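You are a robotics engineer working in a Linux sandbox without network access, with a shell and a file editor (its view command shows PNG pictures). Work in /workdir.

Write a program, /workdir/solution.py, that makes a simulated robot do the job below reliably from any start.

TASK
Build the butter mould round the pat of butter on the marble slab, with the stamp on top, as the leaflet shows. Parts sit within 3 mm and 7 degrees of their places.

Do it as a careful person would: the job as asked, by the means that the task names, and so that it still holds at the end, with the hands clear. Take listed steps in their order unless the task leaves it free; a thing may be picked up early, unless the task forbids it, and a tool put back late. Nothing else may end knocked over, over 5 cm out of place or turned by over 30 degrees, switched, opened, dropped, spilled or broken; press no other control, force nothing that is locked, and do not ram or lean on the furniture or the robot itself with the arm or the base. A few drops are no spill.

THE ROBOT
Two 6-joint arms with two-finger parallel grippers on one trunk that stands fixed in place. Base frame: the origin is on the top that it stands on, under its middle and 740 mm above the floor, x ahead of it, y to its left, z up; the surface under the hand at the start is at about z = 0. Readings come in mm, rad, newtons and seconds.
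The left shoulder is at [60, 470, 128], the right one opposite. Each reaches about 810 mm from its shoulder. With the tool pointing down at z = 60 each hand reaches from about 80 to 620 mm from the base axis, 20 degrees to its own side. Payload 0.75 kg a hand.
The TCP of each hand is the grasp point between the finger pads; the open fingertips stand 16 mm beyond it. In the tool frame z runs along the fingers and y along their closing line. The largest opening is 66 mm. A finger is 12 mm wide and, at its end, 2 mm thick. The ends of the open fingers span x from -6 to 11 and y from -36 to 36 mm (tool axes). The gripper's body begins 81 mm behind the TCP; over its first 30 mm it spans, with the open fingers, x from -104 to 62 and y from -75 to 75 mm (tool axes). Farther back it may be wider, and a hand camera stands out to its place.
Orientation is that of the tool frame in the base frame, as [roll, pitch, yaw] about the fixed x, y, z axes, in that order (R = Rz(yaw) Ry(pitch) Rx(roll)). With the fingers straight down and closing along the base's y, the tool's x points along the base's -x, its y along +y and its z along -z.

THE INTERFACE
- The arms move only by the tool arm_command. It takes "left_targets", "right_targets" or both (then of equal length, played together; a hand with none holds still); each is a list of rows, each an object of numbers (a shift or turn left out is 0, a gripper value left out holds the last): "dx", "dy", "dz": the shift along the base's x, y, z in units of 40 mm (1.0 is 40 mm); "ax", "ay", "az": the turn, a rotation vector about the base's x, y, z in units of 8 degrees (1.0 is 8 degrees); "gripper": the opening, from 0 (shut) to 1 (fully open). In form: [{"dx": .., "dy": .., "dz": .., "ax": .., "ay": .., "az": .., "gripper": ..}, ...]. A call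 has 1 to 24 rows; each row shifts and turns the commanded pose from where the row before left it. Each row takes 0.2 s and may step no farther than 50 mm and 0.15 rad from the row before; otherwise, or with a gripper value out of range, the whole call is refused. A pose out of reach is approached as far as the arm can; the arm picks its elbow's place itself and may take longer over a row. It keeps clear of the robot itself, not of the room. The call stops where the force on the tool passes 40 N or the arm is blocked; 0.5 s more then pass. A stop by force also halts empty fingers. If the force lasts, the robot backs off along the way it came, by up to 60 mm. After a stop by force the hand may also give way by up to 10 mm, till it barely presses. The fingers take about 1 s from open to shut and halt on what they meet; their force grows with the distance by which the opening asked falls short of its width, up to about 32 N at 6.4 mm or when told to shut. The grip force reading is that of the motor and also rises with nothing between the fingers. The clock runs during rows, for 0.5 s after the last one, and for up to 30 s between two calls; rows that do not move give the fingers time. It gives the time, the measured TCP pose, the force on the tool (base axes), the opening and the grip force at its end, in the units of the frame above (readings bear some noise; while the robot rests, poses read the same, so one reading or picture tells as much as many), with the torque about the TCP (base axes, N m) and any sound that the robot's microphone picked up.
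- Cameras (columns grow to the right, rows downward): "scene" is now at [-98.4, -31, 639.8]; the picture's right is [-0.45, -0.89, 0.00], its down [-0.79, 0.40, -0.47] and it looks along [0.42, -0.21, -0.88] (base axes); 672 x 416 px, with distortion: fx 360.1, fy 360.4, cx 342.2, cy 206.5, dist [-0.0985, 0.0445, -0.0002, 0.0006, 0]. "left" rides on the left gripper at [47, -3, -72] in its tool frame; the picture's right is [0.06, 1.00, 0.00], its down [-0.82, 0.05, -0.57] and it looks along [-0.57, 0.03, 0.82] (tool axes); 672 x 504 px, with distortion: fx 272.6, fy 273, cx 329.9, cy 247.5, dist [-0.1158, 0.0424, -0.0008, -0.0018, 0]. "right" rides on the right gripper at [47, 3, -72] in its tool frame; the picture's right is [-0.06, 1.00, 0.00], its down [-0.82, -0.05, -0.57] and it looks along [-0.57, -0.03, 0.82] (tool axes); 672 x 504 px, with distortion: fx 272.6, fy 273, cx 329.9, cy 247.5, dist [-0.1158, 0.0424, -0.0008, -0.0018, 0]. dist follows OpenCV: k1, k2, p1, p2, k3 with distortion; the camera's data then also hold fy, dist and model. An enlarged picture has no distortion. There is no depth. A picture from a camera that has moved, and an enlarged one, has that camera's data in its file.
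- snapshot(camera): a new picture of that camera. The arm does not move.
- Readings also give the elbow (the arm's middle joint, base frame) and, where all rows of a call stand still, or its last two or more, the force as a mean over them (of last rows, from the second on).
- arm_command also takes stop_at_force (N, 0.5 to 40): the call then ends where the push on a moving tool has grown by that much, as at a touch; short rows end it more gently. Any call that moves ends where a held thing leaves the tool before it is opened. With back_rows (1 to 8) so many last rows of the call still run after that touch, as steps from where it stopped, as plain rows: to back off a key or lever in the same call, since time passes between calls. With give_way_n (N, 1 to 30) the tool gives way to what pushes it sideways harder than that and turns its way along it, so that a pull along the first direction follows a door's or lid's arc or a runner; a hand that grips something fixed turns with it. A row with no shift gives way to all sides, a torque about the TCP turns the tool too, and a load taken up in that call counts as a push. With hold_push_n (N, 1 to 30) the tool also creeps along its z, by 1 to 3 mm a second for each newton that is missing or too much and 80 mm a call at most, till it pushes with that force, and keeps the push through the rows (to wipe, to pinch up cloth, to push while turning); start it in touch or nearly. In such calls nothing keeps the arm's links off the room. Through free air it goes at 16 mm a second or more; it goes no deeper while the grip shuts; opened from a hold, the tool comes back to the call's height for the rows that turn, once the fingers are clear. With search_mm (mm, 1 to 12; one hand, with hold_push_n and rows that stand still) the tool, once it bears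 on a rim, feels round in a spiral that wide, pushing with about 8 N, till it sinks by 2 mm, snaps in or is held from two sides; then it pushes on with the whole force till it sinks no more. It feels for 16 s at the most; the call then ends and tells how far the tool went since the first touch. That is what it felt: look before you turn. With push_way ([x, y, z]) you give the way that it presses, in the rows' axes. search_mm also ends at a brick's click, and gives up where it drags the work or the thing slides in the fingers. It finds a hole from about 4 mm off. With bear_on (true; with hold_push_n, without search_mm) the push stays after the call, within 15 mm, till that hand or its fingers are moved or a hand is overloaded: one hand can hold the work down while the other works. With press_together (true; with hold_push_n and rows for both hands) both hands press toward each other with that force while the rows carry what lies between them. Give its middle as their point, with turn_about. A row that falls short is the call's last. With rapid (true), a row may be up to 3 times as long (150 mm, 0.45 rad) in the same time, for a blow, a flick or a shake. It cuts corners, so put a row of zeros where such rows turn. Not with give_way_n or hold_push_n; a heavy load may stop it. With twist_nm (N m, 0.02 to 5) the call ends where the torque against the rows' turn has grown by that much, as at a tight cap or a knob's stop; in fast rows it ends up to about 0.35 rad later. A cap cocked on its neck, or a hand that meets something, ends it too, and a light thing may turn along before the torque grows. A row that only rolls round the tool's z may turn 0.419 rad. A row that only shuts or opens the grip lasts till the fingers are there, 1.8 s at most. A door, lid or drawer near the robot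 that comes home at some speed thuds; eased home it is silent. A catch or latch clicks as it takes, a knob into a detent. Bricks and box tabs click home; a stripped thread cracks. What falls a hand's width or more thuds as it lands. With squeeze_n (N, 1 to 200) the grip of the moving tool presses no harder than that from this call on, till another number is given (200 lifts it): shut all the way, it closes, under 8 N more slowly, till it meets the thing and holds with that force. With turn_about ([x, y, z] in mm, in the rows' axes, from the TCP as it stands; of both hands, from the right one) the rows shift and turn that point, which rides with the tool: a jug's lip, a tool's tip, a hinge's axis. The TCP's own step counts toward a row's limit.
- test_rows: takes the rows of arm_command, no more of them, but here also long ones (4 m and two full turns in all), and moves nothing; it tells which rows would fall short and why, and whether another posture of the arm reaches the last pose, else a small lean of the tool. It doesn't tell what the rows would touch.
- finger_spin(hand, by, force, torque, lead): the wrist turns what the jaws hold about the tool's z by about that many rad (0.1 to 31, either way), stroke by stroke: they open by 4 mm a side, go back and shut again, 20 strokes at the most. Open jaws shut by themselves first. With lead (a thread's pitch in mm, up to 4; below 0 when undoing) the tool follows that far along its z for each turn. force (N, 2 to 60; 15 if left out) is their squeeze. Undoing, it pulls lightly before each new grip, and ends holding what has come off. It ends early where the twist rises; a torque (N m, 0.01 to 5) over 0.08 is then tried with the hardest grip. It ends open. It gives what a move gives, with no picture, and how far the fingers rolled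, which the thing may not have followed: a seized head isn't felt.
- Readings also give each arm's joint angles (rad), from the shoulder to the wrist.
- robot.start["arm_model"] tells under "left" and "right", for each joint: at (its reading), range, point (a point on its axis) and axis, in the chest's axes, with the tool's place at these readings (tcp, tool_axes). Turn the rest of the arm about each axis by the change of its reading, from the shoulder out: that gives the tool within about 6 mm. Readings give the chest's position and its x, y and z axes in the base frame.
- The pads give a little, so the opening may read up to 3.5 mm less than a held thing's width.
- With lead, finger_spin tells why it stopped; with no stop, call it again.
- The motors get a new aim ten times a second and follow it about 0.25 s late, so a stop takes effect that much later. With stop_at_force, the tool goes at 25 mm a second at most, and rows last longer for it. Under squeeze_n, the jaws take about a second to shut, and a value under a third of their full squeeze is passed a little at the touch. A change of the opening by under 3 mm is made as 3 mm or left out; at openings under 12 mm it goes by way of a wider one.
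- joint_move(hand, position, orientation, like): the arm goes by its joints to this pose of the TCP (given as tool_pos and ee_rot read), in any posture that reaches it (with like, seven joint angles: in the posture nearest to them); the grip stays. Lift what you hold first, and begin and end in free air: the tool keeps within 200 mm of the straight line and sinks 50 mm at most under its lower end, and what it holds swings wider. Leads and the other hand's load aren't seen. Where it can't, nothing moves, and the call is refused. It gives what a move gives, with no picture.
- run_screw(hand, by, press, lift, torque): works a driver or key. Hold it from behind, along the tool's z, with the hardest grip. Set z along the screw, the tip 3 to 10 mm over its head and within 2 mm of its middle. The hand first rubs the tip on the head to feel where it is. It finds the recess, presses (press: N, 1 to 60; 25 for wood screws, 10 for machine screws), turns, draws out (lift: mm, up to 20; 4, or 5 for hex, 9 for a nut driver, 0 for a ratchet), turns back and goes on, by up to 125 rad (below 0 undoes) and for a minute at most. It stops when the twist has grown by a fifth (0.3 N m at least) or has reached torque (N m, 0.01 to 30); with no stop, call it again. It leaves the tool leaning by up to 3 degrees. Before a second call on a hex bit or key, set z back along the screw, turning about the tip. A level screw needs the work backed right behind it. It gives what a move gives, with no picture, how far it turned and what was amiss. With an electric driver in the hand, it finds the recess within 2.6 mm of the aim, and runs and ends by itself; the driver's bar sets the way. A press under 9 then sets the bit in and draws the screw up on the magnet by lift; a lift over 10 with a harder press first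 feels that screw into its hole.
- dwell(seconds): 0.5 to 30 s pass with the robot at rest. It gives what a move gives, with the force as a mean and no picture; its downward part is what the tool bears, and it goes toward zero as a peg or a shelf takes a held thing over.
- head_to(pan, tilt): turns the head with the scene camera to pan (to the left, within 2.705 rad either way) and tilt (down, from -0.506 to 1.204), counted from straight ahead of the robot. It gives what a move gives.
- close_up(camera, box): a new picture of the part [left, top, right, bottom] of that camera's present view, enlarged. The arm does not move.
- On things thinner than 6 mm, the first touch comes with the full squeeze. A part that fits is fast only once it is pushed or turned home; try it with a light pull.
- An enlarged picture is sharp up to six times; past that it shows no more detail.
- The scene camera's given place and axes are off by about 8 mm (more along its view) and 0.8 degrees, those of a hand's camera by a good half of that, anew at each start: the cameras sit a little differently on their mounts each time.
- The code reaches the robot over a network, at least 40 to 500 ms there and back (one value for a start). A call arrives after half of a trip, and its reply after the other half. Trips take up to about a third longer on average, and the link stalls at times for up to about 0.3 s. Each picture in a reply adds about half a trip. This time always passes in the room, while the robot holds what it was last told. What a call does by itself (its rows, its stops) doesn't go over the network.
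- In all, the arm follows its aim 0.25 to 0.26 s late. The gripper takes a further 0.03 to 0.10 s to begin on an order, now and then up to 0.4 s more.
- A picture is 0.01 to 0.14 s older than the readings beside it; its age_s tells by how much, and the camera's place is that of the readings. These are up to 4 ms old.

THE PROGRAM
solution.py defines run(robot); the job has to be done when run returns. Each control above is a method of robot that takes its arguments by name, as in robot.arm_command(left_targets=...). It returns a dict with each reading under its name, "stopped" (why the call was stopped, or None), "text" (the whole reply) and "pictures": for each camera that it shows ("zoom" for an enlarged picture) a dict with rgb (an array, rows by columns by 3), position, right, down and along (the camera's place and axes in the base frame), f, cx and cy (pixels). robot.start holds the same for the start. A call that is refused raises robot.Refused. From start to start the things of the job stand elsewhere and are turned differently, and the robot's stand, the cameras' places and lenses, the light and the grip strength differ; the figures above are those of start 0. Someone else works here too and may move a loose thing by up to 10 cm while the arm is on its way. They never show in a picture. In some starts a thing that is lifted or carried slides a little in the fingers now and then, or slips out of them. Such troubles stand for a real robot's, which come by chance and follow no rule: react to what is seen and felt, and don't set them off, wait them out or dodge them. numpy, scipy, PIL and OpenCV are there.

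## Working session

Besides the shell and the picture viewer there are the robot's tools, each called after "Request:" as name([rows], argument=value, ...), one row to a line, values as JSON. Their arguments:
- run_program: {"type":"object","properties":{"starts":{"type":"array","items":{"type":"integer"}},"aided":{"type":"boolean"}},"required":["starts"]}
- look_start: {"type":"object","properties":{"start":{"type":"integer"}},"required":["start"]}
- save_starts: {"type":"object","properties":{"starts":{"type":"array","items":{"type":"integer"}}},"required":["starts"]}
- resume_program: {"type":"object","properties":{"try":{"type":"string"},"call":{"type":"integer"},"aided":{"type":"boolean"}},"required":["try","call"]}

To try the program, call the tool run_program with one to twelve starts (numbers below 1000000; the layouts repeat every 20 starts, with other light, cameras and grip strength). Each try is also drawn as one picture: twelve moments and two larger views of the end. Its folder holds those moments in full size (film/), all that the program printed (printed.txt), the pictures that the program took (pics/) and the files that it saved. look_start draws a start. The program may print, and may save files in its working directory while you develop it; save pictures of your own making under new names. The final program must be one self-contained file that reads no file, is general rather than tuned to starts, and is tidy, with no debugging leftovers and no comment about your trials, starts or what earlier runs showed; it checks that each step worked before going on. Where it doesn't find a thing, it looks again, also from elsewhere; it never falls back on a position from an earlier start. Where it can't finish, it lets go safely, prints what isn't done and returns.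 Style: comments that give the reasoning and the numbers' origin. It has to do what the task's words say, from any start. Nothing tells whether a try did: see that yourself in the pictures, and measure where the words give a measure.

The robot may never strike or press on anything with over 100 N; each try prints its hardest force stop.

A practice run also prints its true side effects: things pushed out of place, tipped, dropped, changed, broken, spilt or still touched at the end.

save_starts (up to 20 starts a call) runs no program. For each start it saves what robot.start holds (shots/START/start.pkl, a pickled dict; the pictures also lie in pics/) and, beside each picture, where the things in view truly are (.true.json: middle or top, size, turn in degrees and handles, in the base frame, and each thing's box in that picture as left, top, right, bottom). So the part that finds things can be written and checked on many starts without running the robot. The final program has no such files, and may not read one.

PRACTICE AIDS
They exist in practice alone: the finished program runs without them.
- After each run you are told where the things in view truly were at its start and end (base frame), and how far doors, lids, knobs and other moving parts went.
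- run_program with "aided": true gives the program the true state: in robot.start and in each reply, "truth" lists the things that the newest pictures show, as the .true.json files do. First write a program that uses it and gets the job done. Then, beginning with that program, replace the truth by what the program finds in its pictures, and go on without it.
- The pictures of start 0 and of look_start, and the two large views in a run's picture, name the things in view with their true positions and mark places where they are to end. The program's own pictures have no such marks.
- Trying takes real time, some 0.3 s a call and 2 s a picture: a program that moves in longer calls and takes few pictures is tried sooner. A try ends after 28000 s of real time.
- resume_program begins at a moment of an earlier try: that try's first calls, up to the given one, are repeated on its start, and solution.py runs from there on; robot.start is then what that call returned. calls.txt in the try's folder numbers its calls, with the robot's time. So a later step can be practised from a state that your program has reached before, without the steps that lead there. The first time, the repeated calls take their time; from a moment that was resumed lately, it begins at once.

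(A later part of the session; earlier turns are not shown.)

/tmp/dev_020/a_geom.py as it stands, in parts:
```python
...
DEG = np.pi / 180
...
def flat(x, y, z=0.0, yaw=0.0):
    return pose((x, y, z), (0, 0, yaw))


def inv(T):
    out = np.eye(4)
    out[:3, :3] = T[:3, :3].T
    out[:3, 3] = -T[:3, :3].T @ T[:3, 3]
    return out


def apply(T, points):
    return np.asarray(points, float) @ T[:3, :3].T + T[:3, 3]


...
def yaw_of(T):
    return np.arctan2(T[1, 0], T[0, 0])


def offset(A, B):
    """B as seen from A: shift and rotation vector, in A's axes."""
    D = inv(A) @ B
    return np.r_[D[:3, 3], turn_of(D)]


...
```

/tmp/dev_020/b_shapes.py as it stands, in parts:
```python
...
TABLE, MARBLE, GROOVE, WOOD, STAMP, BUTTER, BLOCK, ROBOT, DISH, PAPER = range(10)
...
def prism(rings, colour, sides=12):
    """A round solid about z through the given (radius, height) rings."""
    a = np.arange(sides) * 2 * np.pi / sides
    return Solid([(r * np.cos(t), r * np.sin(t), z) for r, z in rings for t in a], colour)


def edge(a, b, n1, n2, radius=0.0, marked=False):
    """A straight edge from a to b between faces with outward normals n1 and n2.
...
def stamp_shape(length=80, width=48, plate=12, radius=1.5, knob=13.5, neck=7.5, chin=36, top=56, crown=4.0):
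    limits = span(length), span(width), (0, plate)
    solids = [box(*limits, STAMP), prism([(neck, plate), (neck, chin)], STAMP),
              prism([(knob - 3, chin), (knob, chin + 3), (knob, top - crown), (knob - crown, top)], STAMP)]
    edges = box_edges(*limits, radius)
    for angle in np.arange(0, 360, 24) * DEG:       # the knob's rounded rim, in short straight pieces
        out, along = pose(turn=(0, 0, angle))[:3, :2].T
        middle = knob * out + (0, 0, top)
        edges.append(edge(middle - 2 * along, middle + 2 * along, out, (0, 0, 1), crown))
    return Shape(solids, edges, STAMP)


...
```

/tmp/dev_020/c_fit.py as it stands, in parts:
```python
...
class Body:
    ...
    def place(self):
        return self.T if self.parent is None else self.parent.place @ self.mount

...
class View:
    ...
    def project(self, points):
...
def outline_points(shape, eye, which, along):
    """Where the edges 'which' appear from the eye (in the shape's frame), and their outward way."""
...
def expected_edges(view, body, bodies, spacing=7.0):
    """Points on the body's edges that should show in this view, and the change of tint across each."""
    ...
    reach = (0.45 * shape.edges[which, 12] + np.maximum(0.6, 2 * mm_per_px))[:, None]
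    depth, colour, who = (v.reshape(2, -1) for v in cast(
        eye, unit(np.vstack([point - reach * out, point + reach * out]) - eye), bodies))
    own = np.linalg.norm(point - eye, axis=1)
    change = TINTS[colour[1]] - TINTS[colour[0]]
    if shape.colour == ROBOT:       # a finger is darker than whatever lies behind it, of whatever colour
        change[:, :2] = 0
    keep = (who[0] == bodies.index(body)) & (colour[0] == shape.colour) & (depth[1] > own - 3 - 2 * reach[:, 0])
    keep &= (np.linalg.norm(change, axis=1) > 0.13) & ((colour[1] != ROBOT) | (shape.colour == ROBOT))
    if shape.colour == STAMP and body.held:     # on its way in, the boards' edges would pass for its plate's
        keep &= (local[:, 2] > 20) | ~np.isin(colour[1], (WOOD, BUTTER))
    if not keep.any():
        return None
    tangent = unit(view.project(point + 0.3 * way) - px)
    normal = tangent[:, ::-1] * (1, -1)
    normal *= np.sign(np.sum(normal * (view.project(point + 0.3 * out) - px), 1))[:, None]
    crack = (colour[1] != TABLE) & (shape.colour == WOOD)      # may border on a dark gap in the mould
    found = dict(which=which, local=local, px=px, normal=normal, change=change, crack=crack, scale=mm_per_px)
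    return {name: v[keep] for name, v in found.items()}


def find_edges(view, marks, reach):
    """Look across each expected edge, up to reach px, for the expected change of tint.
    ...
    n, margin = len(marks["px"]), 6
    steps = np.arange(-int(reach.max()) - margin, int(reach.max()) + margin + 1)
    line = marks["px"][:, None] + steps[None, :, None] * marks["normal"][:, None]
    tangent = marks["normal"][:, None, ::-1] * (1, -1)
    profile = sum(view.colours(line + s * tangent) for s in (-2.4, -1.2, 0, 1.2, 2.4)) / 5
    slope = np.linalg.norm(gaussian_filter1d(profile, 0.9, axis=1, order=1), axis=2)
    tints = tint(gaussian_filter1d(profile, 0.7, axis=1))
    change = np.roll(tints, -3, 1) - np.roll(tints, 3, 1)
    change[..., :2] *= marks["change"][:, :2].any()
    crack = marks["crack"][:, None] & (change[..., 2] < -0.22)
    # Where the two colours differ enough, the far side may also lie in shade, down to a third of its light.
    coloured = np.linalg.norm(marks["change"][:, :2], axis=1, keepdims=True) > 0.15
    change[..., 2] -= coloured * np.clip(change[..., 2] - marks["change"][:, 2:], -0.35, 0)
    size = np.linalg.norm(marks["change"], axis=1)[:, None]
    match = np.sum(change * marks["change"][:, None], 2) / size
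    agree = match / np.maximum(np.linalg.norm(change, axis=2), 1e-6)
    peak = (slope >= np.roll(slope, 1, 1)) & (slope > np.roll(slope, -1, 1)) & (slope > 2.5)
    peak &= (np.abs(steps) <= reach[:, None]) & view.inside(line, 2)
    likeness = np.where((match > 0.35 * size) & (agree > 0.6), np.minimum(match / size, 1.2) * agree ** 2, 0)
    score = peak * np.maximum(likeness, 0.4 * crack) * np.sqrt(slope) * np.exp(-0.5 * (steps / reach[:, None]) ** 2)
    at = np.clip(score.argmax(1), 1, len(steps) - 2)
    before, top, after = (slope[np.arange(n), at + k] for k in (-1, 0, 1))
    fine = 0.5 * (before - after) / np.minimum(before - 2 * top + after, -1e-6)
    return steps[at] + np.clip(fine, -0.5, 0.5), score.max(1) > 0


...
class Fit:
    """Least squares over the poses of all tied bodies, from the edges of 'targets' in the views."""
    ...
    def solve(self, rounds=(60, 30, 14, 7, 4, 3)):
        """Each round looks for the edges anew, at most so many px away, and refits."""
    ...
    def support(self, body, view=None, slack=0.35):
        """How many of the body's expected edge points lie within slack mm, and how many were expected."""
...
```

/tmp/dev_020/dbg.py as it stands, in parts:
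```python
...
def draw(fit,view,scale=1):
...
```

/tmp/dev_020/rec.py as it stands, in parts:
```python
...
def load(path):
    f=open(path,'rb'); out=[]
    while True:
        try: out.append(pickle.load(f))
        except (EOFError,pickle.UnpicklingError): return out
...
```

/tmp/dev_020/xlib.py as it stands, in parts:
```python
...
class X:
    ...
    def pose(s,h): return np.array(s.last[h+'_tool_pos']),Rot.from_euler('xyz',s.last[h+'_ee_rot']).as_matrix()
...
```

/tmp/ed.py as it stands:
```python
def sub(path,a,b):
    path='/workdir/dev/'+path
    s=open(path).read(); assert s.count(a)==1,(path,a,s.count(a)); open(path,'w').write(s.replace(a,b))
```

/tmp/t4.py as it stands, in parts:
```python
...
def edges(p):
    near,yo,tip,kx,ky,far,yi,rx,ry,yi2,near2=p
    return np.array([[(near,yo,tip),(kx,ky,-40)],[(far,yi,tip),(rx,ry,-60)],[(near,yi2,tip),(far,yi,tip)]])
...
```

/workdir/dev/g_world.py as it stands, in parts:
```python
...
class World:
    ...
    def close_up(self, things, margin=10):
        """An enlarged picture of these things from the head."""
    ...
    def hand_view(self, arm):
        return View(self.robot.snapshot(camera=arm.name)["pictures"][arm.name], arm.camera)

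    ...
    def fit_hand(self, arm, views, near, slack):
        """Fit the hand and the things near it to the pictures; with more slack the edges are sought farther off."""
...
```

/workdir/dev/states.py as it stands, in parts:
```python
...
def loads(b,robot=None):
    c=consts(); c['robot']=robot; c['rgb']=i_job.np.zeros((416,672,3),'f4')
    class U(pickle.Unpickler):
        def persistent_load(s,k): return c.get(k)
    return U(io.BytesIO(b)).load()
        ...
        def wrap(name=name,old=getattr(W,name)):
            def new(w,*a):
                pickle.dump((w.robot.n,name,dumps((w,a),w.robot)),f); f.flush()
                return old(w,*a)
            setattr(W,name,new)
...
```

View /tmp/v.jpg

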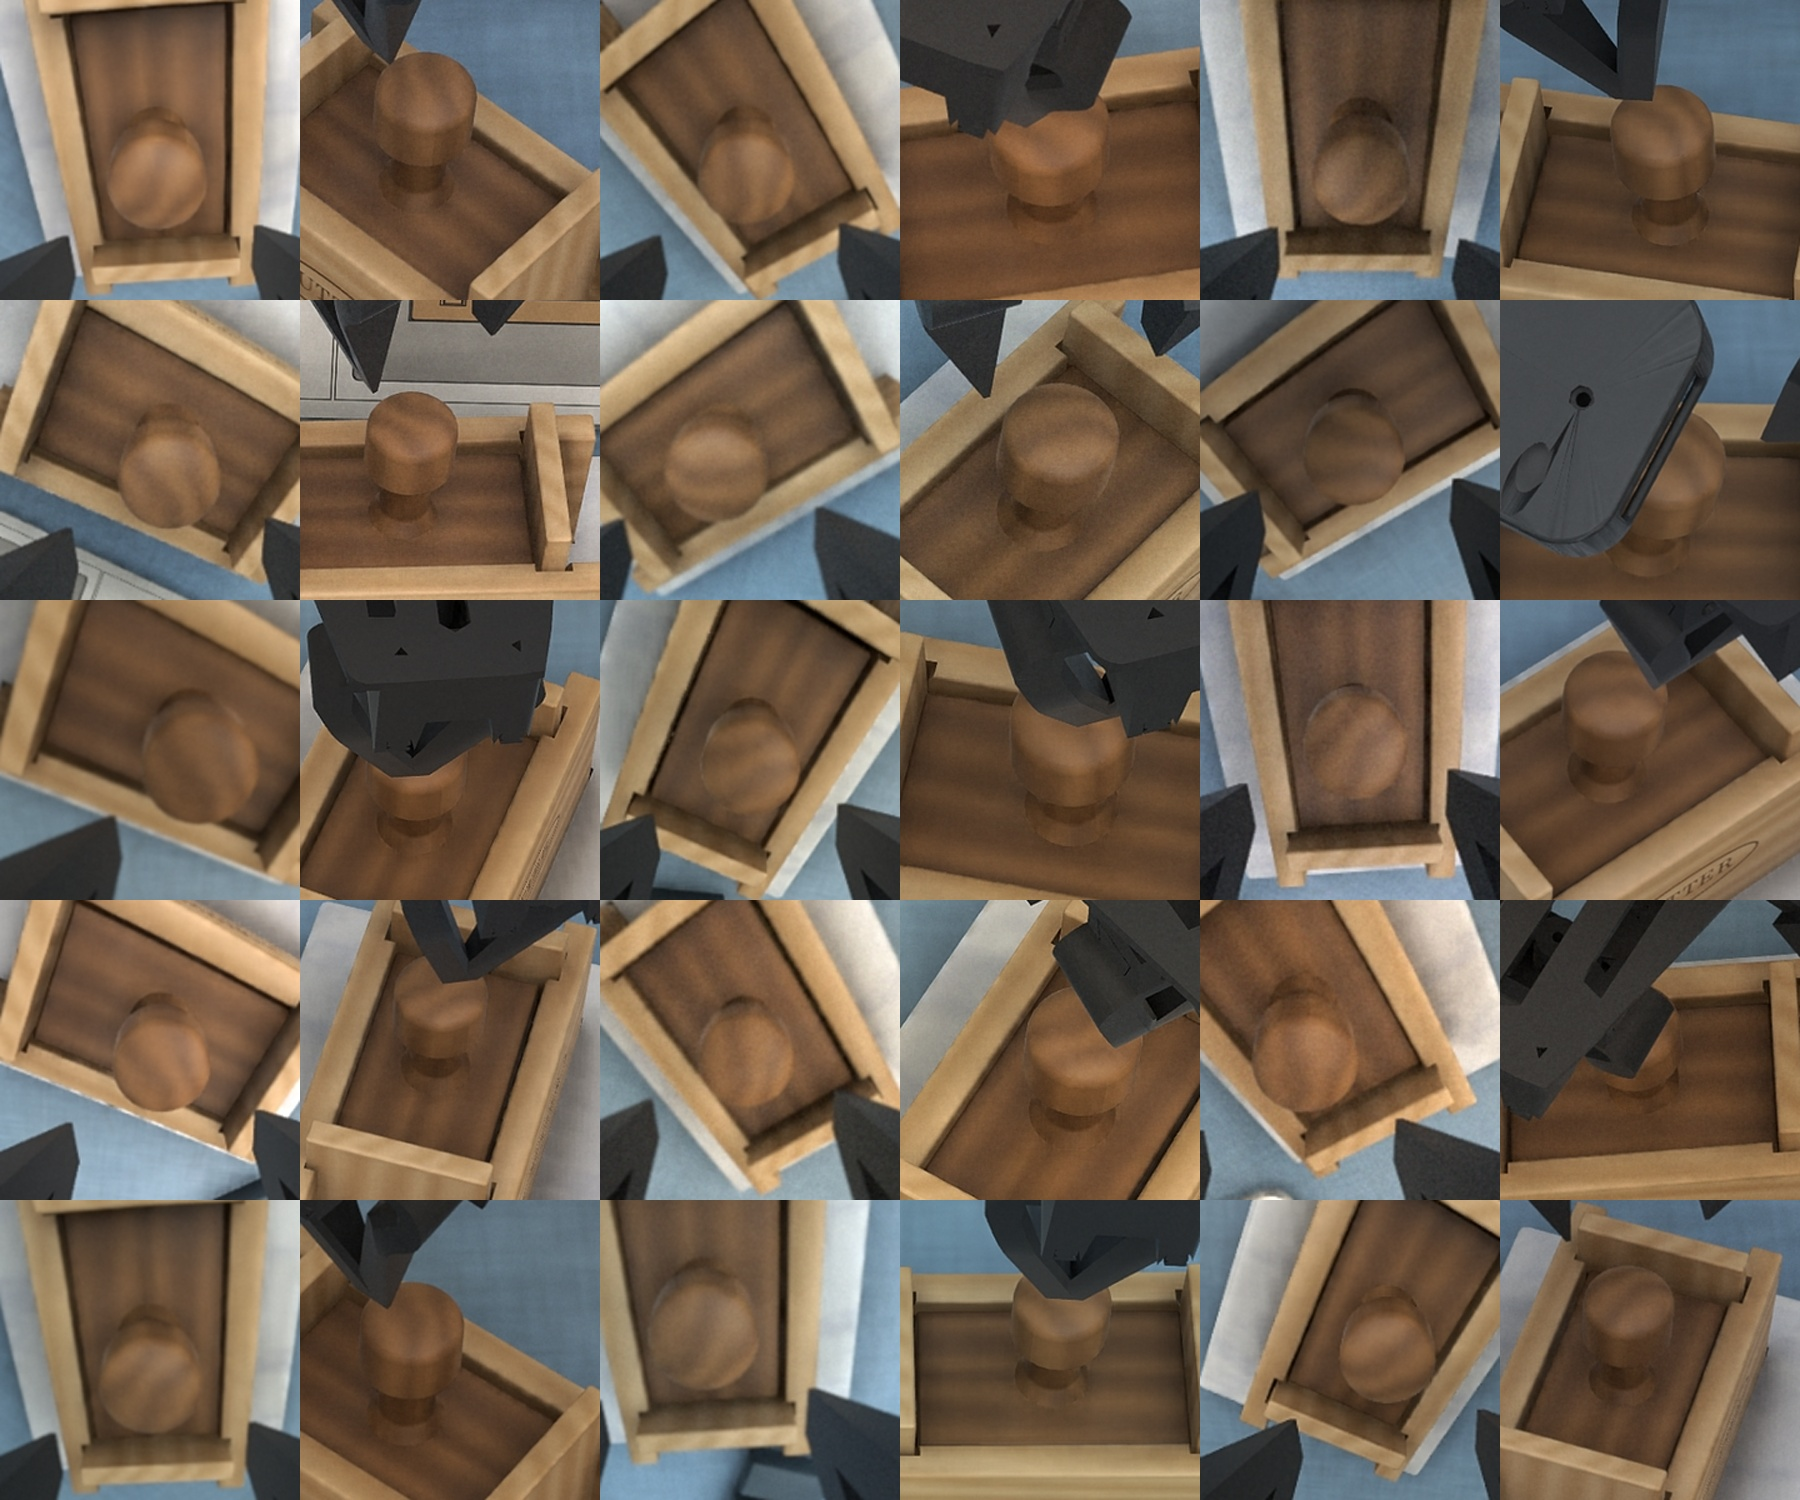

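```bash
cd /workdir && cat > /tmp/mkst.py <<'EOF'
"""extract compact test cases for the seated stamp: (run, n, kind, state bytes, pictures, truth in slab frame)"""
import sys,glob,pickle,re; sys.path.insert(0,'/workdir/dev')
from i_job import *
import states
from rec import load
cases=[]
for d in sorted(glob.glob('runs/019_*')+glob.glob('runs/020_*')):
    try: S=load(d+'/states.pkl')
    except FileNotFoundError: continue
    L=load(d+'/rec.pkl'); got={'look':0,'survey':0}
    for n,kind,b in S:
        w,a=states.loads(b)
        if w.stamp.on is not w.slab or w.stamp.held or got[kind]: continue
        got[kind]+=1
        tr={}
        for i in range(0,min(n+3,len(L))):
            for t in L[i][2].get('truth') or []: tr[t['name']]=t
        s,t=tr['grooved marble slab'],tr['butter stamp']
        rel=apply(inv(flat(*s['centre'][:2],0,s['yaw']*DEG)),t['centre'])
        if abs(wrap(yaw_of(w.slab.T)-s['yaw']*DEG))>1.5: rel[:2]*=-1
        calls=[(L[i][0],L[i][1],{k:v for k,v in L[i][2].items() if k in('pictures',)}) for i in range(n+1,min(len(L),n+(3 if kind=='look' else 2)))]
        cases.append((d[5:],n,kind,b,calls,rel,t['tilt']))
        print(d,n,kind,[c[0] for c in calls],rel,t['tilt'])
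    del L,S
pickle.dump(cases,open('/tmp/stamp_cases.pkl','wb'))
EOF
python3 /tmp/mkst.py; cat /tmp/t5.log
```

```text
runs/019_start0 594 look ['snapshot', 'close_up'] [-0.72  0.69 88.  ] 0
runs/019_start0 599 survey ['snapshot'] [-0.72  0.69 88.  ] 0
runs/019_start1 278 look ['snapshot', 'close_up'] [ 1.    0.02 88.  ] 0
runs/019_start1 283 survey ['snapshot'] [ 1.    0.02 88.  ] 0
runs/019_start11 399 look ['snapshot', 'close_up'] [ 0.92  0.39 88.  ] 0
runs/019_start11 404 survey ['snapshot'] [ 0.92  0.39 88.  ] 0
runs/019_start13 380 look ['snapshot', 'close_up'] [-0.21  0.98 88.  ] 0
runs/019_start13 385 survey ['snapshot'] [-0.21  0.98 88.  ] 0
runs/019_start14 290 look ['snapshot', 'close_up'] [-0.82  0.57 88.  ] 0
runs/019_start14 295 survey ['snapshot'] [-0.82  0.57 88.  ] 0
runs/019_start2 622 look ['snapshot', 'close_up'] [ 0.96  0.29 88.  ] 0
runs/019_start2 627 survey ['snapshot'] [ 0.96  0.29 88.  ] 0
runs/019_start4 555 look ['snapshot', 'close_up'] [-0.34 -1.37 88.  ] 0
runs/019_start4 560 survey ['snapshot'] [-0.34 -1.37 88.  ] 0
runs/019_start5 272 look ['snapshot', 'close_up'] [-0.93  1.07 88.  ] 0
runs/019_start5 277 survey ['snapshot'] [-0.93  1.07 88.  ] 0
runs/019_start7 289 look ['snapshot', 'close_up'] [ 0.78  0.63 88.  ] 0
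runs/019_start7 294 survey ['snapshot'] [ 0.78  0.63 88.  ] 0
runs/020_start15 433 look ['snapshot', 'close_up'] [-0.02 -1.   88.  ] 0
runs/020_start15 442 survey ['close_up'] [-0.02 -1.   88.  ] 0
runs/020_start3 528 look ['snapshot', 'close_up'] [ 0.99 -0.1  88.  ] 0
runs/020_start3 534 survey ['close_up'] [ 0.99 -0.1  88.  ] 0
runs/020_start9 318 look ['snapshot', 'close_up'] [-0.34  0.94 88.  ] 0
runs/020_start9 387 survey ['close_up'] [-0.6  -1.28 88.  ] 0
/tmp/t5.py:26: RuntimeWarning: invalid value encountered in arccos
  out.append(f'{p.thing.name.split()[-1][:3]}:{p.arm.name[0]}{np.arccos(-z)/DEG:2.0f}/{p.cost:4.1f}'+('' if p.direct else f' VIA w{p.hold.width:.0f} {np.arccos(-z2)/DEG:.0f} {p.goal[:2,3].round()}'+('' if p.goal[2,2]>.9 else 'END')))
0 but:l18/ 1.4 sid:r 0/ 0.3 sid:r 0/ 0.3 end:l12/ 1.0 end:r24/ 2.1 sta:r 0/ 0.1 0 0.6
1 but:l18/ 1.4 sid:r 0/ 0.3 sid:r 0/ 0.4 end:r 0/ 0.5 end:l 6/ 1.0 sta:r 0/ 0.1 0 0.6
2 but:l12/ 0.9 sid:r 0/ 0.3 sid:r12/ 0.9 end:l 6/ 0.5 end:r18/ 1.1 sta:r 6/ 0.3 0 0.7
3 but:l 0/ 0.3 sid:r 6/ 0.6 sid:r 6/ 0.6 end:l 0/ 0.2 end:l 6/ 0.6 sta:r 6/ 0.4 0 0.6
4 but:l12/ 0.8 sid:r 0/ 0.3 sid:r 0/ 0.4 end:l 6/ 0.4 end:l18/ 1.5 sta:r 0/ 0.2 0 0.6
5 but:l 0/ 0.2 sid:r 6/ 0.7 sid:r18/ 2.3 end:l 0/ 0.1 end:l 0/ 0.2 sta:r12/ 0.7 0 0.7
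6 but:l 0/ 0.4 sid:r 0/ 0.4 sid:r 0/ 0.8 end:l 0/ 0.2 end:l 6/ 1.7 sta:r 6/ 0.5 0 0.7
7 but:l24/ 2.8 sid:r 6/ 0.5 sid:r 0/ 0.7 end:r12/ 1.1 end:l18/ 1.2 sta:r 6/ 0.4 0 0.6
8 but:l30/ 2.7 sid:r 0/ 0.5 sid:r12/ 0.9 end:l24/ 2.5 end:l 0/ 0.5 VIA w8 0 [140.  40.] end:r 6/ 0.4 sta:r 6/ 0.5 0 1.5
9 but:l18/ 1.4 sid:r 0/ 0.3 sid:r30/ 2.3 end:l12/ 0.8 end:l30/ 2.9 sta:r 6/ 0.5 0 0.7
10 but:l36/ 5.1 sid:r 6/ 0.6 sid:r 0/ 0.8 end:r 0/ 0.4 end:l18/ 1.2 sta:r 6/ 0.4 0 0.8
11 but:l 6/ 0.5 sid:r 0/ 0.3 sid:r 0/ 0.6 end:l 6/ 0.3 end:l12/ 0.8 sta:r 6/ 0.3 0 0.6
12 but:l 0/ 0.3 sid:r 0/ 0.5 sid:r 6/ 0.8 end:l 0/ 0.2 end:l 6/ 0.7 sta:r 6/ 0.5 0 0.6
13 but:l 0/ 0.4 sid:r 0/ 0.4 sid:r 0/ 0.6 end:l 0/ 0.2 end:l12/ 0.8 sta:r 6/ 0.3 0 0.5
14 but:l12/ 0.7 sid:r 0/ 0.3 sid:r 0/ 0.4 end:l 0/ 0.4 end:r30/ 2.8 sta:r 0/ 0.3 0 0.6
15 but:l12/ 1.0 sid:r 0/ 0.3 sid:r 0/ 0.4 end:l 6/ 0.7 end:l 0/ 0.4 VIA w8 0 [140.  40.] end:r 0/ 0.3 sta:rnan/ 0.2 0 1.7
16 but:l 6/ 0.4 sid:r12/ 1.5 sid:r24/ 2.2 end:l 0/ 0.2 end:l 6/ 0.6 sta:l12/ 0.9 0 0.7
17 but:l12/ 0.8 sid:r 0/ 0.3 sid:r 0/ 0.4 end:l 0/ 0.5 end:l 0/ 2.5 VIA w8 0 [340. 120.] end:r30/ 2.3 sta:r 0/ 0.3 0 2.8
18 but:l 0/ 0.2 sid:r 6/ 0.6 sid:l24/ 2.6 end:l 0/ 0.2 end:l 0/ 0.3 sta:l 0/ 0.2 2 0.4
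19 but:l 0/ 0.2 sid:r 6/ 0.7 sid:r 6/ 0.8 end:l 0/ 0.2 end:l 0/ 0.3 sta:r 6/ 0.6 0 0.5
```

```bash
cd /workdir && cat /tmp/ed.py; cat > /tmp/tk.py <<'EOF'
import sys,pickle; sys.path.insert(0,'/workdir/dev')
from i_job import *
import states,c_fit
from dbg import draw
DEBUG.out='/tmp/dump'; DEBUG.save=False
class Fake:
    truth=None;n=0
    def __init__(s,calls): s.calls=list(calls)
    def __getattr__(s,name):
        def call(**kw):
            n,k,r=s.calls.pop(0); assert n==name,(n,name); return r
        return call
DEBUG.robot=Fake([])
cases=pickle.load(open('/tmp/stamp_cases.pkl','rb'))
def get(c):
    R=Fake(c[4]); w,a=states.loads(c[3],R)
    for arm in w.arms: arm.side=np.sign(arm.joints.shoulder[1]); arm.robot=R
    return w,a,R
if __name__=='__main__':
  rows=[]
  for c in cases:
    if c[2]!='look': continue
    w,(arm,focus),R=get(c)
    views=[w.hand_view(arm),w.close_up(focus)]
    near=[b for b in w.near(arm,focus) if b is not w.stamp]
    w.stamp.T=w.slab.T@flat(*c[5][:2],60,yaw_of(inv(w.slab.T)@w.stamp.T)); w.stamp.put(w.slab,SEATED)
    fit=w.fit_hand(arm,views,near,1)
    for v in views:
        eye=v.camera.place[:3,3]; sh=w.stamp.shape
        which=np.arange(12,len(sh.edges))
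        loc,way,out,shows=outline_points(sh,apply(inv(w.stamp.T),eye),which,np.full(len(which),.5))
        P=apply(w.stamp.T,loc); px=v.project(P)
        ctr=v.project(apply(w.stamp.T,(0,0,42))); r=int(34*v.focal[0]/np.linalg.norm(apply(w.stamp.T,(0,0,42))-eye))
        sc=200/r
        M=np.array([[sc,0,200-sc*ctr[0]],[0,sc,200-sc*ctr[1]]])
        im=cv2.warpAffine(np.uint8(np.clip((v.rgb-30)*1.6,0,255)),M,(400,400),flags=cv2.INTER_CUBIC)
        for p,s in zip(px,shows): cv2.circle(im,tuple(int(x) for x in M@np.r_[p,1]),2,(0,255,0) if s else (255,0,0),-1)
        for z,rad in ((36,13.5),(12,7.5)):
          for a in np.arange(0,360,20)*DEG:
            p=v.project(apply(w.stamp.T,(rad*np.cos(a),rad*np.sin(a),z))); cv2.circle(im,tuple(int(x) for x in M@np.r_[p,1]),1,(0,255,255),-1)
        rows.append(im)
  cv2.imwrite('/tmp/v.jpg',np.vstack([np.hstack(rows[i:i+4]) for i in range(0,16,4)])[...,::-1])
EOF
python3 /tmp/tk.py
```

```text
def sub(path,a,b):
    path='/workdir/dev/'+path
    s=open(path).read(); assert s.count(a)==1,(path,a,s.count(a)); open(path,'w').write(s.replace(a,b))
```

View /tmp/v.jpg

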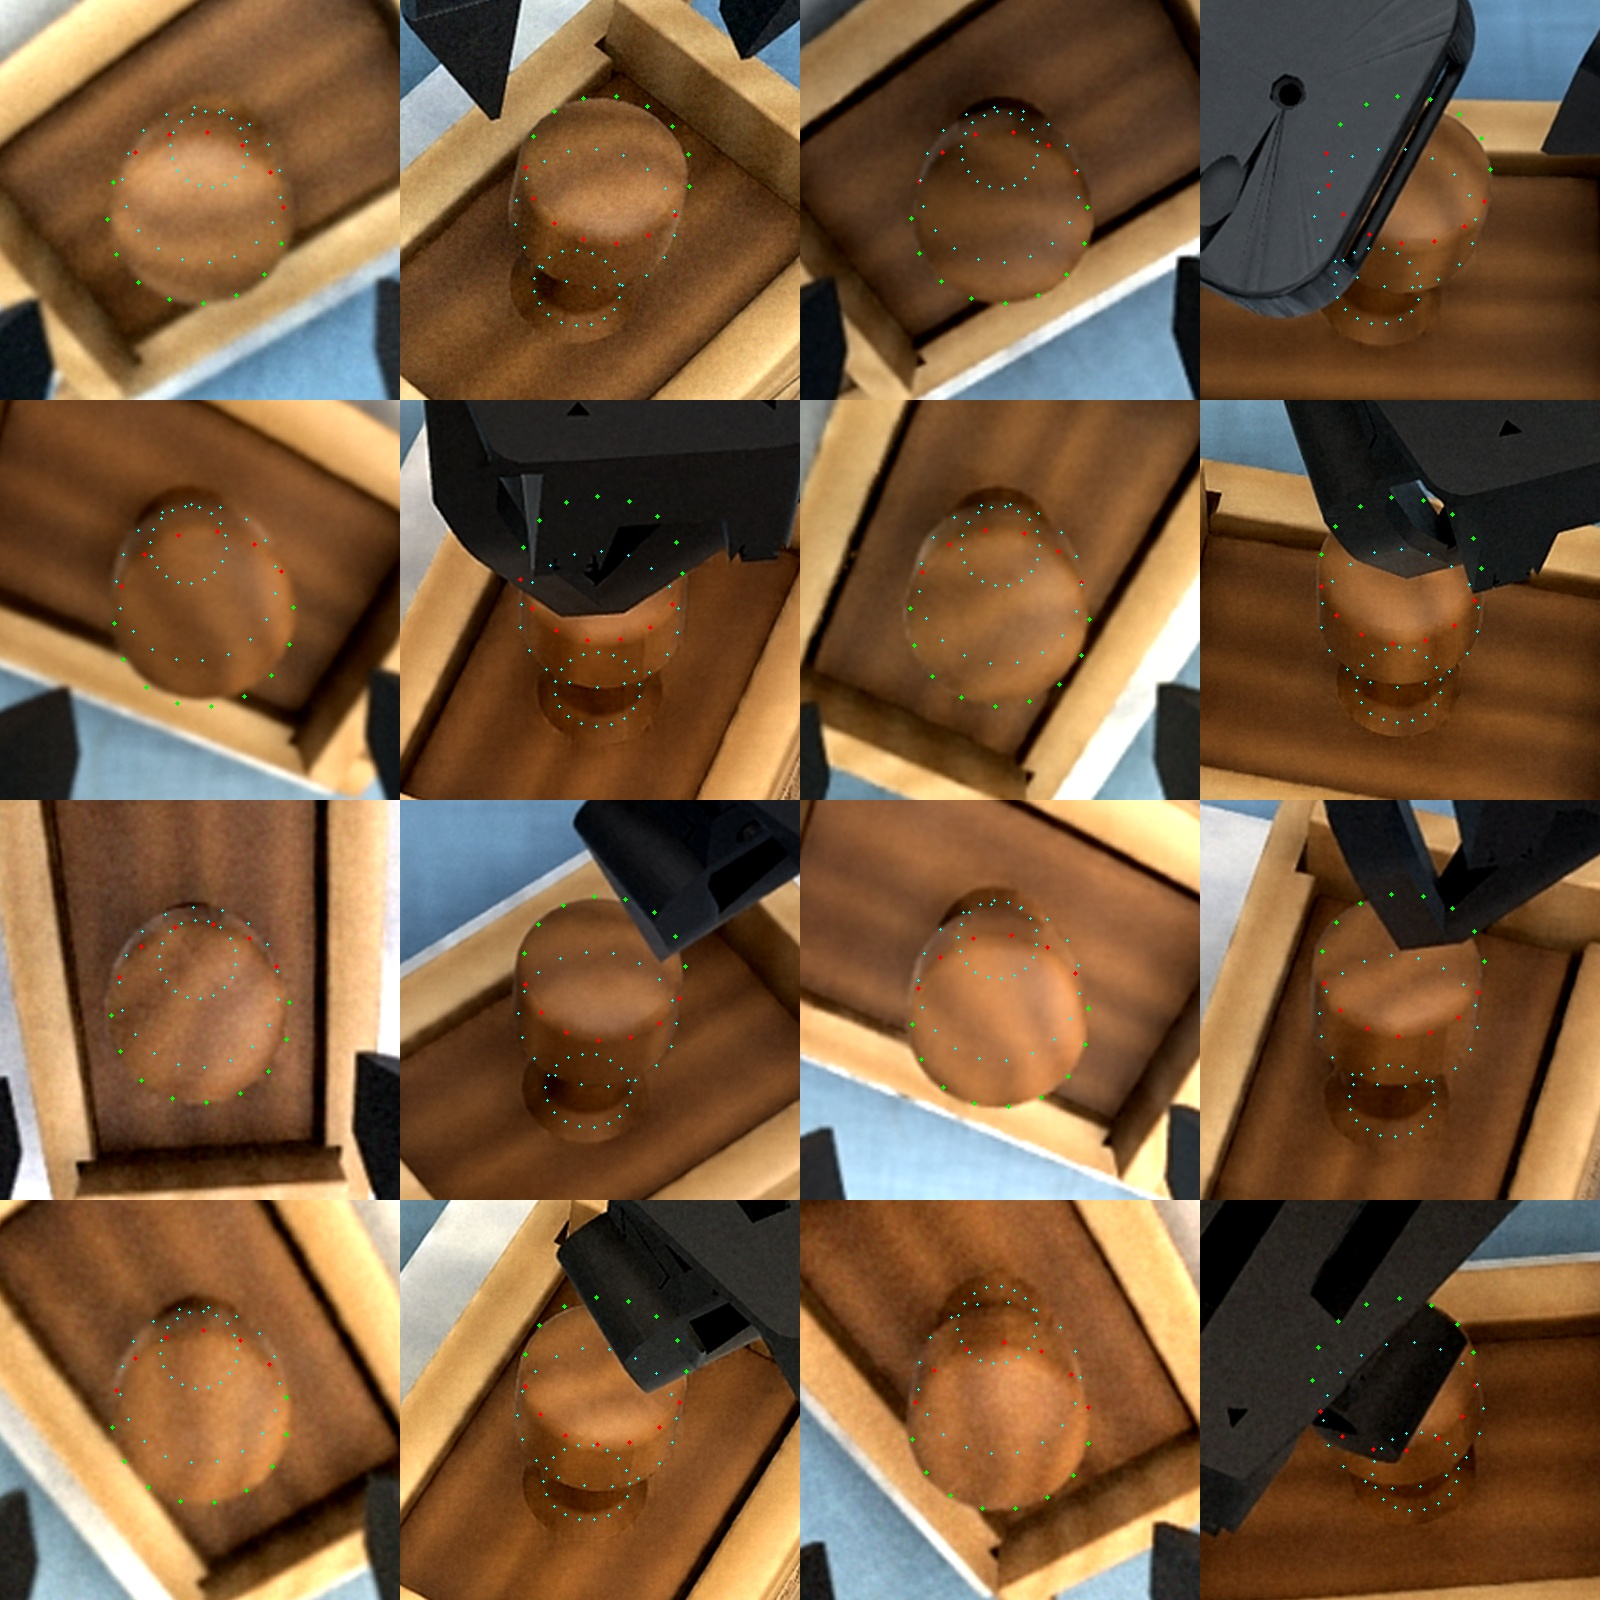

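```bash
cd /workdir && cp -r dev /tmp/dev_020b && cat > /tmp/e1.py <<'EOF'
import sys; sys.path.insert(0,'/tmp')
from ed import sub
sub('b_shapes.py','''    for angle in np.arange(0, 360, 24) * DEG:       # the knob's rounded rim, in short straight pieces
        out, along = pose(turn=(0, 0, angle))[:3, :2].T
        middle = knob * out + (0, 0, top)
        edges.append(edge(middle - 2 * along, middle + 2 * along, out, (0, 0, 1), crown))
''','''    for angle in np.arange(0, 360, 24) * DEG:       # the knob's two rounded rims, in short straight pieces
        out, along = pose(turn=(0, 0, angle))[:3, :2].T
        for z, face, rounding in ((top, 1, crown), (chin, -1, radius)):
            middle = knob * out + (0, 0, z)
            edges.append(edge(middle - 2 * along, middle + 2 * along, out, (0, 0, face), rounding))
''')
sub('b_shapes.py','''prism([(knob - 3, chin), (knob, chin + 3), (knob, top - crown), (knob - crown, top)], STAMP)]''',
'''prism([(knob - 1, chin), (knob, chin + 1), (knob, top - crown), (knob - crown, top)], STAMP)]''')
sub('c_fit.py','''    keep &= (np.linalg.norm(change, axis=1) > 0.13) & ((colour[1] != ROBOT) | (shape.colour == ROBOT))
    if shape.colour == STAMP and body.held:     # on its way in, the boards' edges would pass for its plate's
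        keep &= (local[:, 2] > 20) | ~np.isin(colour[1], (WOOD, BUTTER))
''','''    # In the mould the boards' edges would pass for those of the stamp's plate.  There only its knob tells,
    # which shows against the plate too, if faintly.
    knob = (shape.colour == STAMP) & (local[:, 2] > 20)
    faint = knob & (colour[1] == STAMP) & (depth[1] > own + 10)
    keep &= knob | (shape.colour != STAMP) | ~np.isin(colour[1], (WOOD, BUTTER))
    keep &= (faint | (np.linalg.norm(change, axis=1) > 0.13)) & ((colour[1] != ROBOT) | (shape.colour == ROBOT))
''')
sub('c_fit.py','''change=change, crack=crack, scale=mm_per_px)''','''change=change, crack=crack, faint=faint, scale=mm_per_px)''')
sub('c_fit.py','''    change[..., :2] *= marks["change"][:, :2].any()
    crack = marks["crack"][:, None] & (change[..., 2] < -0.22)
''','''    faint = marks["faint"][:, None] & (np.linalg.norm(change, axis=2) < 0.22)
    change[..., :2] *= marks["change"][:, :2].any()
    crack = marks["crack"][:, None] & (change[..., 2] < -0.22)
''')
sub('c_fit.py','''    size = np.linalg.norm(marks["change"], axis=1)[:, None]
''','''    size = np.linalg.norm(marks["change"], axis=1)[:, None] + 1e-6
''')
sub('c_fit.py','''np.maximum(likeness, 0.4 * crack)''','''np.maximum(likeness, 0.4 * (crack | faint))''')
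EOF
python3 /tmp/e1.py; cat > /tmp/tk2.py <<'EOF'
import sys; sys.path.insert(0,'/tmp')
from tk import *
ims=[]
for c in cases:
    out=[]
    for dz,lee in ((0,SEATED),(4,SEATED),(-4,SEATED),(3,LOOSE),(-3,LOOSE)):
        w,a,R=get(c)
        true=flat(*c[5][:2],60,yaw_of(inv(w.slab.T)@w.stamp.T))
        rest=flat(0,0,60+dz,np.round(yaw_of(true)/np.pi)*np.pi)
        w.stamp.T=w.slab.T@rest; w.stamp.put(w.slab,lee,rest); w.lost.discard(w.stamp)
        if c[2]=='look':
            arm,focus=a; views=[w.hand_view(arm),w.close_up(focus)]
            fit=w.fit_hand(arm,views,w.near(arm,focus),1)
        else:
            if R.calls[0][0]!='close_up': break
            group=[b for b in w.group(w.slab) if b not in w.lost]
            views=[w.close_up(group)]
            fit=Fit(views,group,w.bodies,[b.tie(2) for b in group]).solve((20,12,7,4,3))
        m=pose(w.stamp.shape.middle); e=offset(w.slab.T@true@m,w.stamp.T@m)/IN_DEGREES
        out.append('%+d: %4.1f %4.1f %4.1f/%3.1f '%(dz,*e[:3],np.linalg.norm(e[3:5]))+','.join('%d/%d'%fit.support(w.stamp,v,.7) for v in views))
    if out: print(c[0][:11].ljust(11),c[2][:4],' | '.join(out))
EOF
python3 /tmp/tk2.py
```

```text
019_start0  look +0:  1.0 -0.3 -0.1/0.5 19/30,23/30 | +4:  2.7  0.2  3.8/2.2 20/30,24/30 | -4: -0.6 -1.3 -3.6/1.3 20/30,21/30 | +3:  1.4 -0.3  0.1/1.6 19/30,20/30 | -3:  0.3  0.1 -0.8/1.5 19/30,18/30
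019_start1  look +0:  0.4 -0.6 -0.7/0.6 18/30,7/10 | +4:  1.0  0.6  3.4/1.0 19/30,4/10 | -4: -0.2 -0.7 -3.9/1.0 15/30,4/11 | +3:  0.4 -0.4 -1.0/1.0 19/30,8/11 | -3:  0.4 -0.3 -1.1/1.2 19/30,9/11
019_start11 look +0:  0.1 -0.5 -0.7/0.7 22/30,15/19 | +4:  1.1 -0.9  3.8/1.6 16/30,8/17 | -4:  0.9  0.1 -3.0/0.1 22/30,16/20 | +3:  0.1 -0.5 -1.0/0.5 22/30,15/19 | -3:  0.3 -0.8 -1.4/1.3 22/30,16/20
019_start13 look +0:  0.4 -0.5 -0.6/0.6 18/41,14/23 | +4: -1.0 -1.0  3.9/1.4 19/30,4/15 | -4:  0.6 -1.5 -3.4/0.9 16/41,15/25 | +3:  0.7 -1.0 -1.3/1.5 18/41,13/23 | -3:  0.7 -1.1 -1.7/1.3 21/41,14/24
019_start14 look +0:  0.2 -0.7 -1.1/1.0 25/30,18/22 | +4: -1.8 -1.6  4.5/1.8 18/30,8/20 | -4: -0.1 -1.3 -3.2/1.7 23/30,20/24 | +3: -0.4 -0.9 -1.6/2.5 24/30,19/24 | -3: -0.2 -0.8 -2.0/1.8 25/30,20/24
019_start2  look +0:  0.2  0.5 -0.6/1.1 26/30,15/22 | +4:  1.1 -0.0  4.0/1.2 17/30,5/21 | -4:  1.3  1.5 -2.8/0.8 23/30,15/23 | +3:  0.4  0.4 -0.9/1.5 26/30,13/22 | -3:  0.4  0.5 -1.1/1.4 25/30,13/22
019_start4  look +0:  0.9  0.3 -0.8/1.3 19/30,14/20 | +4: -1.2  1.2  4.1/1.8 23/30,5/18 | -4: -0.1 -0.5 -3.0/1.1 20/30,13/20 | +3:  0.7 -0.2 -1.4/0.8 21/35,13/20 | -3:  0.5  0.1 -1.6/1.3 19/30,13/20
019_start5  look +0:  0.2 -0.6 -0.2/0.8 21/30,7/8 | +4: -0.3  0.4  3.6/1.7 17/30,7/8 | -4:  1.0 -1.7 -3.8/0.9 20/30,6/8 | +3:  0.3 -0.5 -0.3/1.2 22/30,7/8 | -3:  0.5 -1.4 -2.4/0.6 22/30,6/8
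019_start7  look +0: -0.3 -0.5 -0.8/0.9 20/30,22/25 | +4: -1.3  1.6  3.5/2.3 9/30,19/25 | -4:  0.2 -1.4 -2.9/1.2 17/30,22/25 | +3: -0.4 -0.6 -1.4/1.8 20/30,21/25 | -3: -0.3 -0.8 -1.7/1.6 19/30,21/25
020_start15 look +0: -0.0  0.5 -0.6/0.8 21/30,17/19 | +4: -1.1  0.1  3.4/2.4 22/30,3/17 | -4:  0.2 -0.5 -3.1/1.2 14/30,15/20 | +3: -0.1  0.5 -0.9/1.8 21/30,18/19 | -3: -0.2  0.5 -1.0/1.8 21/30,17/19
020_start15 surv +0:  0.2  0.8 -0.5/1.4 27/30 | +4:  0.6  2.7  3.5/1.7 28/30 | -4: -0.2 -1.0 -3.7/3.0 27/30 | +3:  0.8  0.8 -1.7/4.7 26/30 | -3:  0.5  0.4 -2.4/4.8 27/30
020_start3  look +0: -0.7 -0.2 -0.5/1.1 22/33,17/20 | +4:  0.1  1.6  3.9/1.1 9/30,18/20 | -4: -0.3 -1.8 -3.4/0.8 21/47,16/17 | +3:  0.1 -0.2 -0.8/2.0 20/30,16/18 | -3:  0.1 -0.2 -0.9/2.1 25/42,18/20
020_start3  surv +0: -0.2  0.1 -0.1/0.8 28/30 | +4:  0.0  1.4  3.7/1.9 28/30 | -4: -0.4 -1.2 -3.6/3.3 27/30 | +3: -0.1  0.1 -1.1/2.9 27/30 | -3: -0.4 -0.0 -2.8/5.8 26/30
020_start9  look +0: -1.0  0.2 -0.1/0.2 20/30,11/30 | +4: -1.9 -0.0  3.7/2.0 25/30,3/30 | -4:  0.6  0.6 -3.7/0.8 20/30,8/30 | +3:  1.3  2.1  6.0/3.0 15/30,9/30 | -3: -1.0  0.0 -0.7/1.2 20/30,9/30
020_start9  surv +0: -1.4  0.2 -0.0/1.2 15/30 | +4:  5.3  1.0  4.6/4.5 11/30 | -4:  0.9  0.5 -3.8/2.3 13/30 | +3:  3.7  2.6  7.3/3.6 16/30 | -3: -0.4  0.8 -3.0/4.5 12/30
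```

```bash
cd /workdir && sed -i "s/(3 if kind=='look' else 2)/3/" /tmp/mkst.py && python3 /tmp/mkst.py >/dev/null && cat > /tmp/tk3.py <<'EOF'
import sys; sys.path.insert(0,'/tmp')
from tk import *
res={0:[],1:[]}; ims=[]
for c in cases:
    w,a,R=get(c)
    true=flat(*c[5][:2],60,yaw_of(inv(w.slab.T)@w.stamp.T))
    w.stamp.T=w.slab.T@true; w.stamp.put(w.slab,((.01,.01,.01),(.01,.01,.01)),true); w.lost.discard(w.stamp)
    if c[2]=='look':
        arm,focus=a; views=[w.hand_view(arm),w.close_up(focus)]
        fit=w.fit_hand(arm,views,w.near(arm,focus),1)
    else:
        if R.calls[0][0]!='close_up': R.calls.pop(0)
        group=[b for b in w.group(w.slab) if b not in w.lost]
        views=[w.close_up(group)]
        fit=Fit(views,group,w.bodies,[b.tie(2) for b in group]).solve((20,12,7,4,3))
        v=views[0]; ctr=v.project(apply(w.stamp.T,(0,0,36))).astype(int)
        im=np.pad(draw(fit,v,2),((300,300),(300,300),(0,0)))[2*ctr[1]+100:2*ctr[1]+500,2*ctr[0]+100:2*ctr[0]+500]; ims.append(im)
    line=[]
    for k,v in enumerate(views):
        m=expected_edges(v,w.stamp,w.bodies); off,found=find_edges(v,m,np.clip(1.5/m['scale'],3,20))
        for name,sel in (('crown',m['local'][:,2]>46),('chin',(m['local'][:,2]>20)&(m['local'][:,2]<46))):
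            s=sel&found
            line.append('%s %d/%d %.2f'%(name,s.sum(),sel.sum(),np.median((off*m['scale'])[s]) if s.any() else 0))
    print(c[0],c[2],' | '.join(line))
cv2.imwrite('/tmp/v.jpg',np.vstack([np.hstack(ims[i:i+4]) for i in range(0,12,4)])[...,::-1])
EOF
python3 /tmp/tk3.py
```

```text
019_start0 look crown 15/18 -0.15 | chin 12/12 -0.02 | crown 12/16 -0.47 | chin 11/14 0.31
019_start0 survey crown 11/16 -0.45 | chin 14/14 0.06
019_start1 look crown 13/18 0.05 | chin 11/12 -0.01 | crown 2/3 -0.26 | chin 7/8 0.80
019_start1 survey crown 12/14 -0.31 | chin 15/16 0.81
019_start11 look crown 16/18 -0.48 | chin 12/12 0.35 | crown 2/4 0.63 | chin 13/14 0.59
019_start11 survey crown 7/16 -0.14 | chin 13/14 0.36
019_start13 look crown 12/18 0.34 | chin 11/12 0.31 | crown 0/0 0.00 | chin 13/14 0.01
019_start13 survey crown 13/16 0.09 | chin 13/14 0.02
019_start14 look crown 18/18 -0.10 | chin 11/12 0.42 | crown 8/8 0.23 | chin 10/14 0.04
019_start14 survey crown 15/16 -0.31 | chin 13/14 -0.05
019_start2 look crown 17/18 0.05 | chin 12/12 -0.08 | crown 6/8 0.80 | chin 11/14 0.27
019_start2 survey crown 6/16 0.62 | chin 12/14 0.22
019_start4 look crown 16/18 0.01 | chin 11/12 0.15 | crown 3/5 1.03 | chin 11/14 0.88
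019_start4 survey crown 11/16 0.01 | chin 14/14 0.06
019_start5 look crown 9/16 0.12 | chin 13/14 -0.22 | crown 0/0 0.00 | chin 6/8 -0.22
019_start5 survey crown 14/16 0.10 | chin 14/14 0.10
019_start7 look crown 11/18 -0.05 | chin 11/12 0.04 | crown 11/11 -0.03 | chin 12/14 0.02
019_start7 survey crown 16/16 -0.31 | chin 12/14 -0.04
020_start15 look crown 16/18 -0.03 | chin 12/12 0.25 | crown 3/3 0.07 | chin 14/16 0.50
020_start15 survey crown 14/14 -0.44 | chin 15/16 0.15
020_start3 look crown 15/16 -0.16 | chin 12/14 -0.13 | crown 3/4 0.25 | chin 16/16 -0.03
020_start3 survey crown 13/14 -0.01 | chin 16/16 -0.04
020_start9 look crown 14/18 -0.07 | chin 12/12 0.06 | crown 2/16 -0.37 | chin 8/14 0.55
020_start9 survey crown 2/16 -0.07 | chin 12/14 0.70
```

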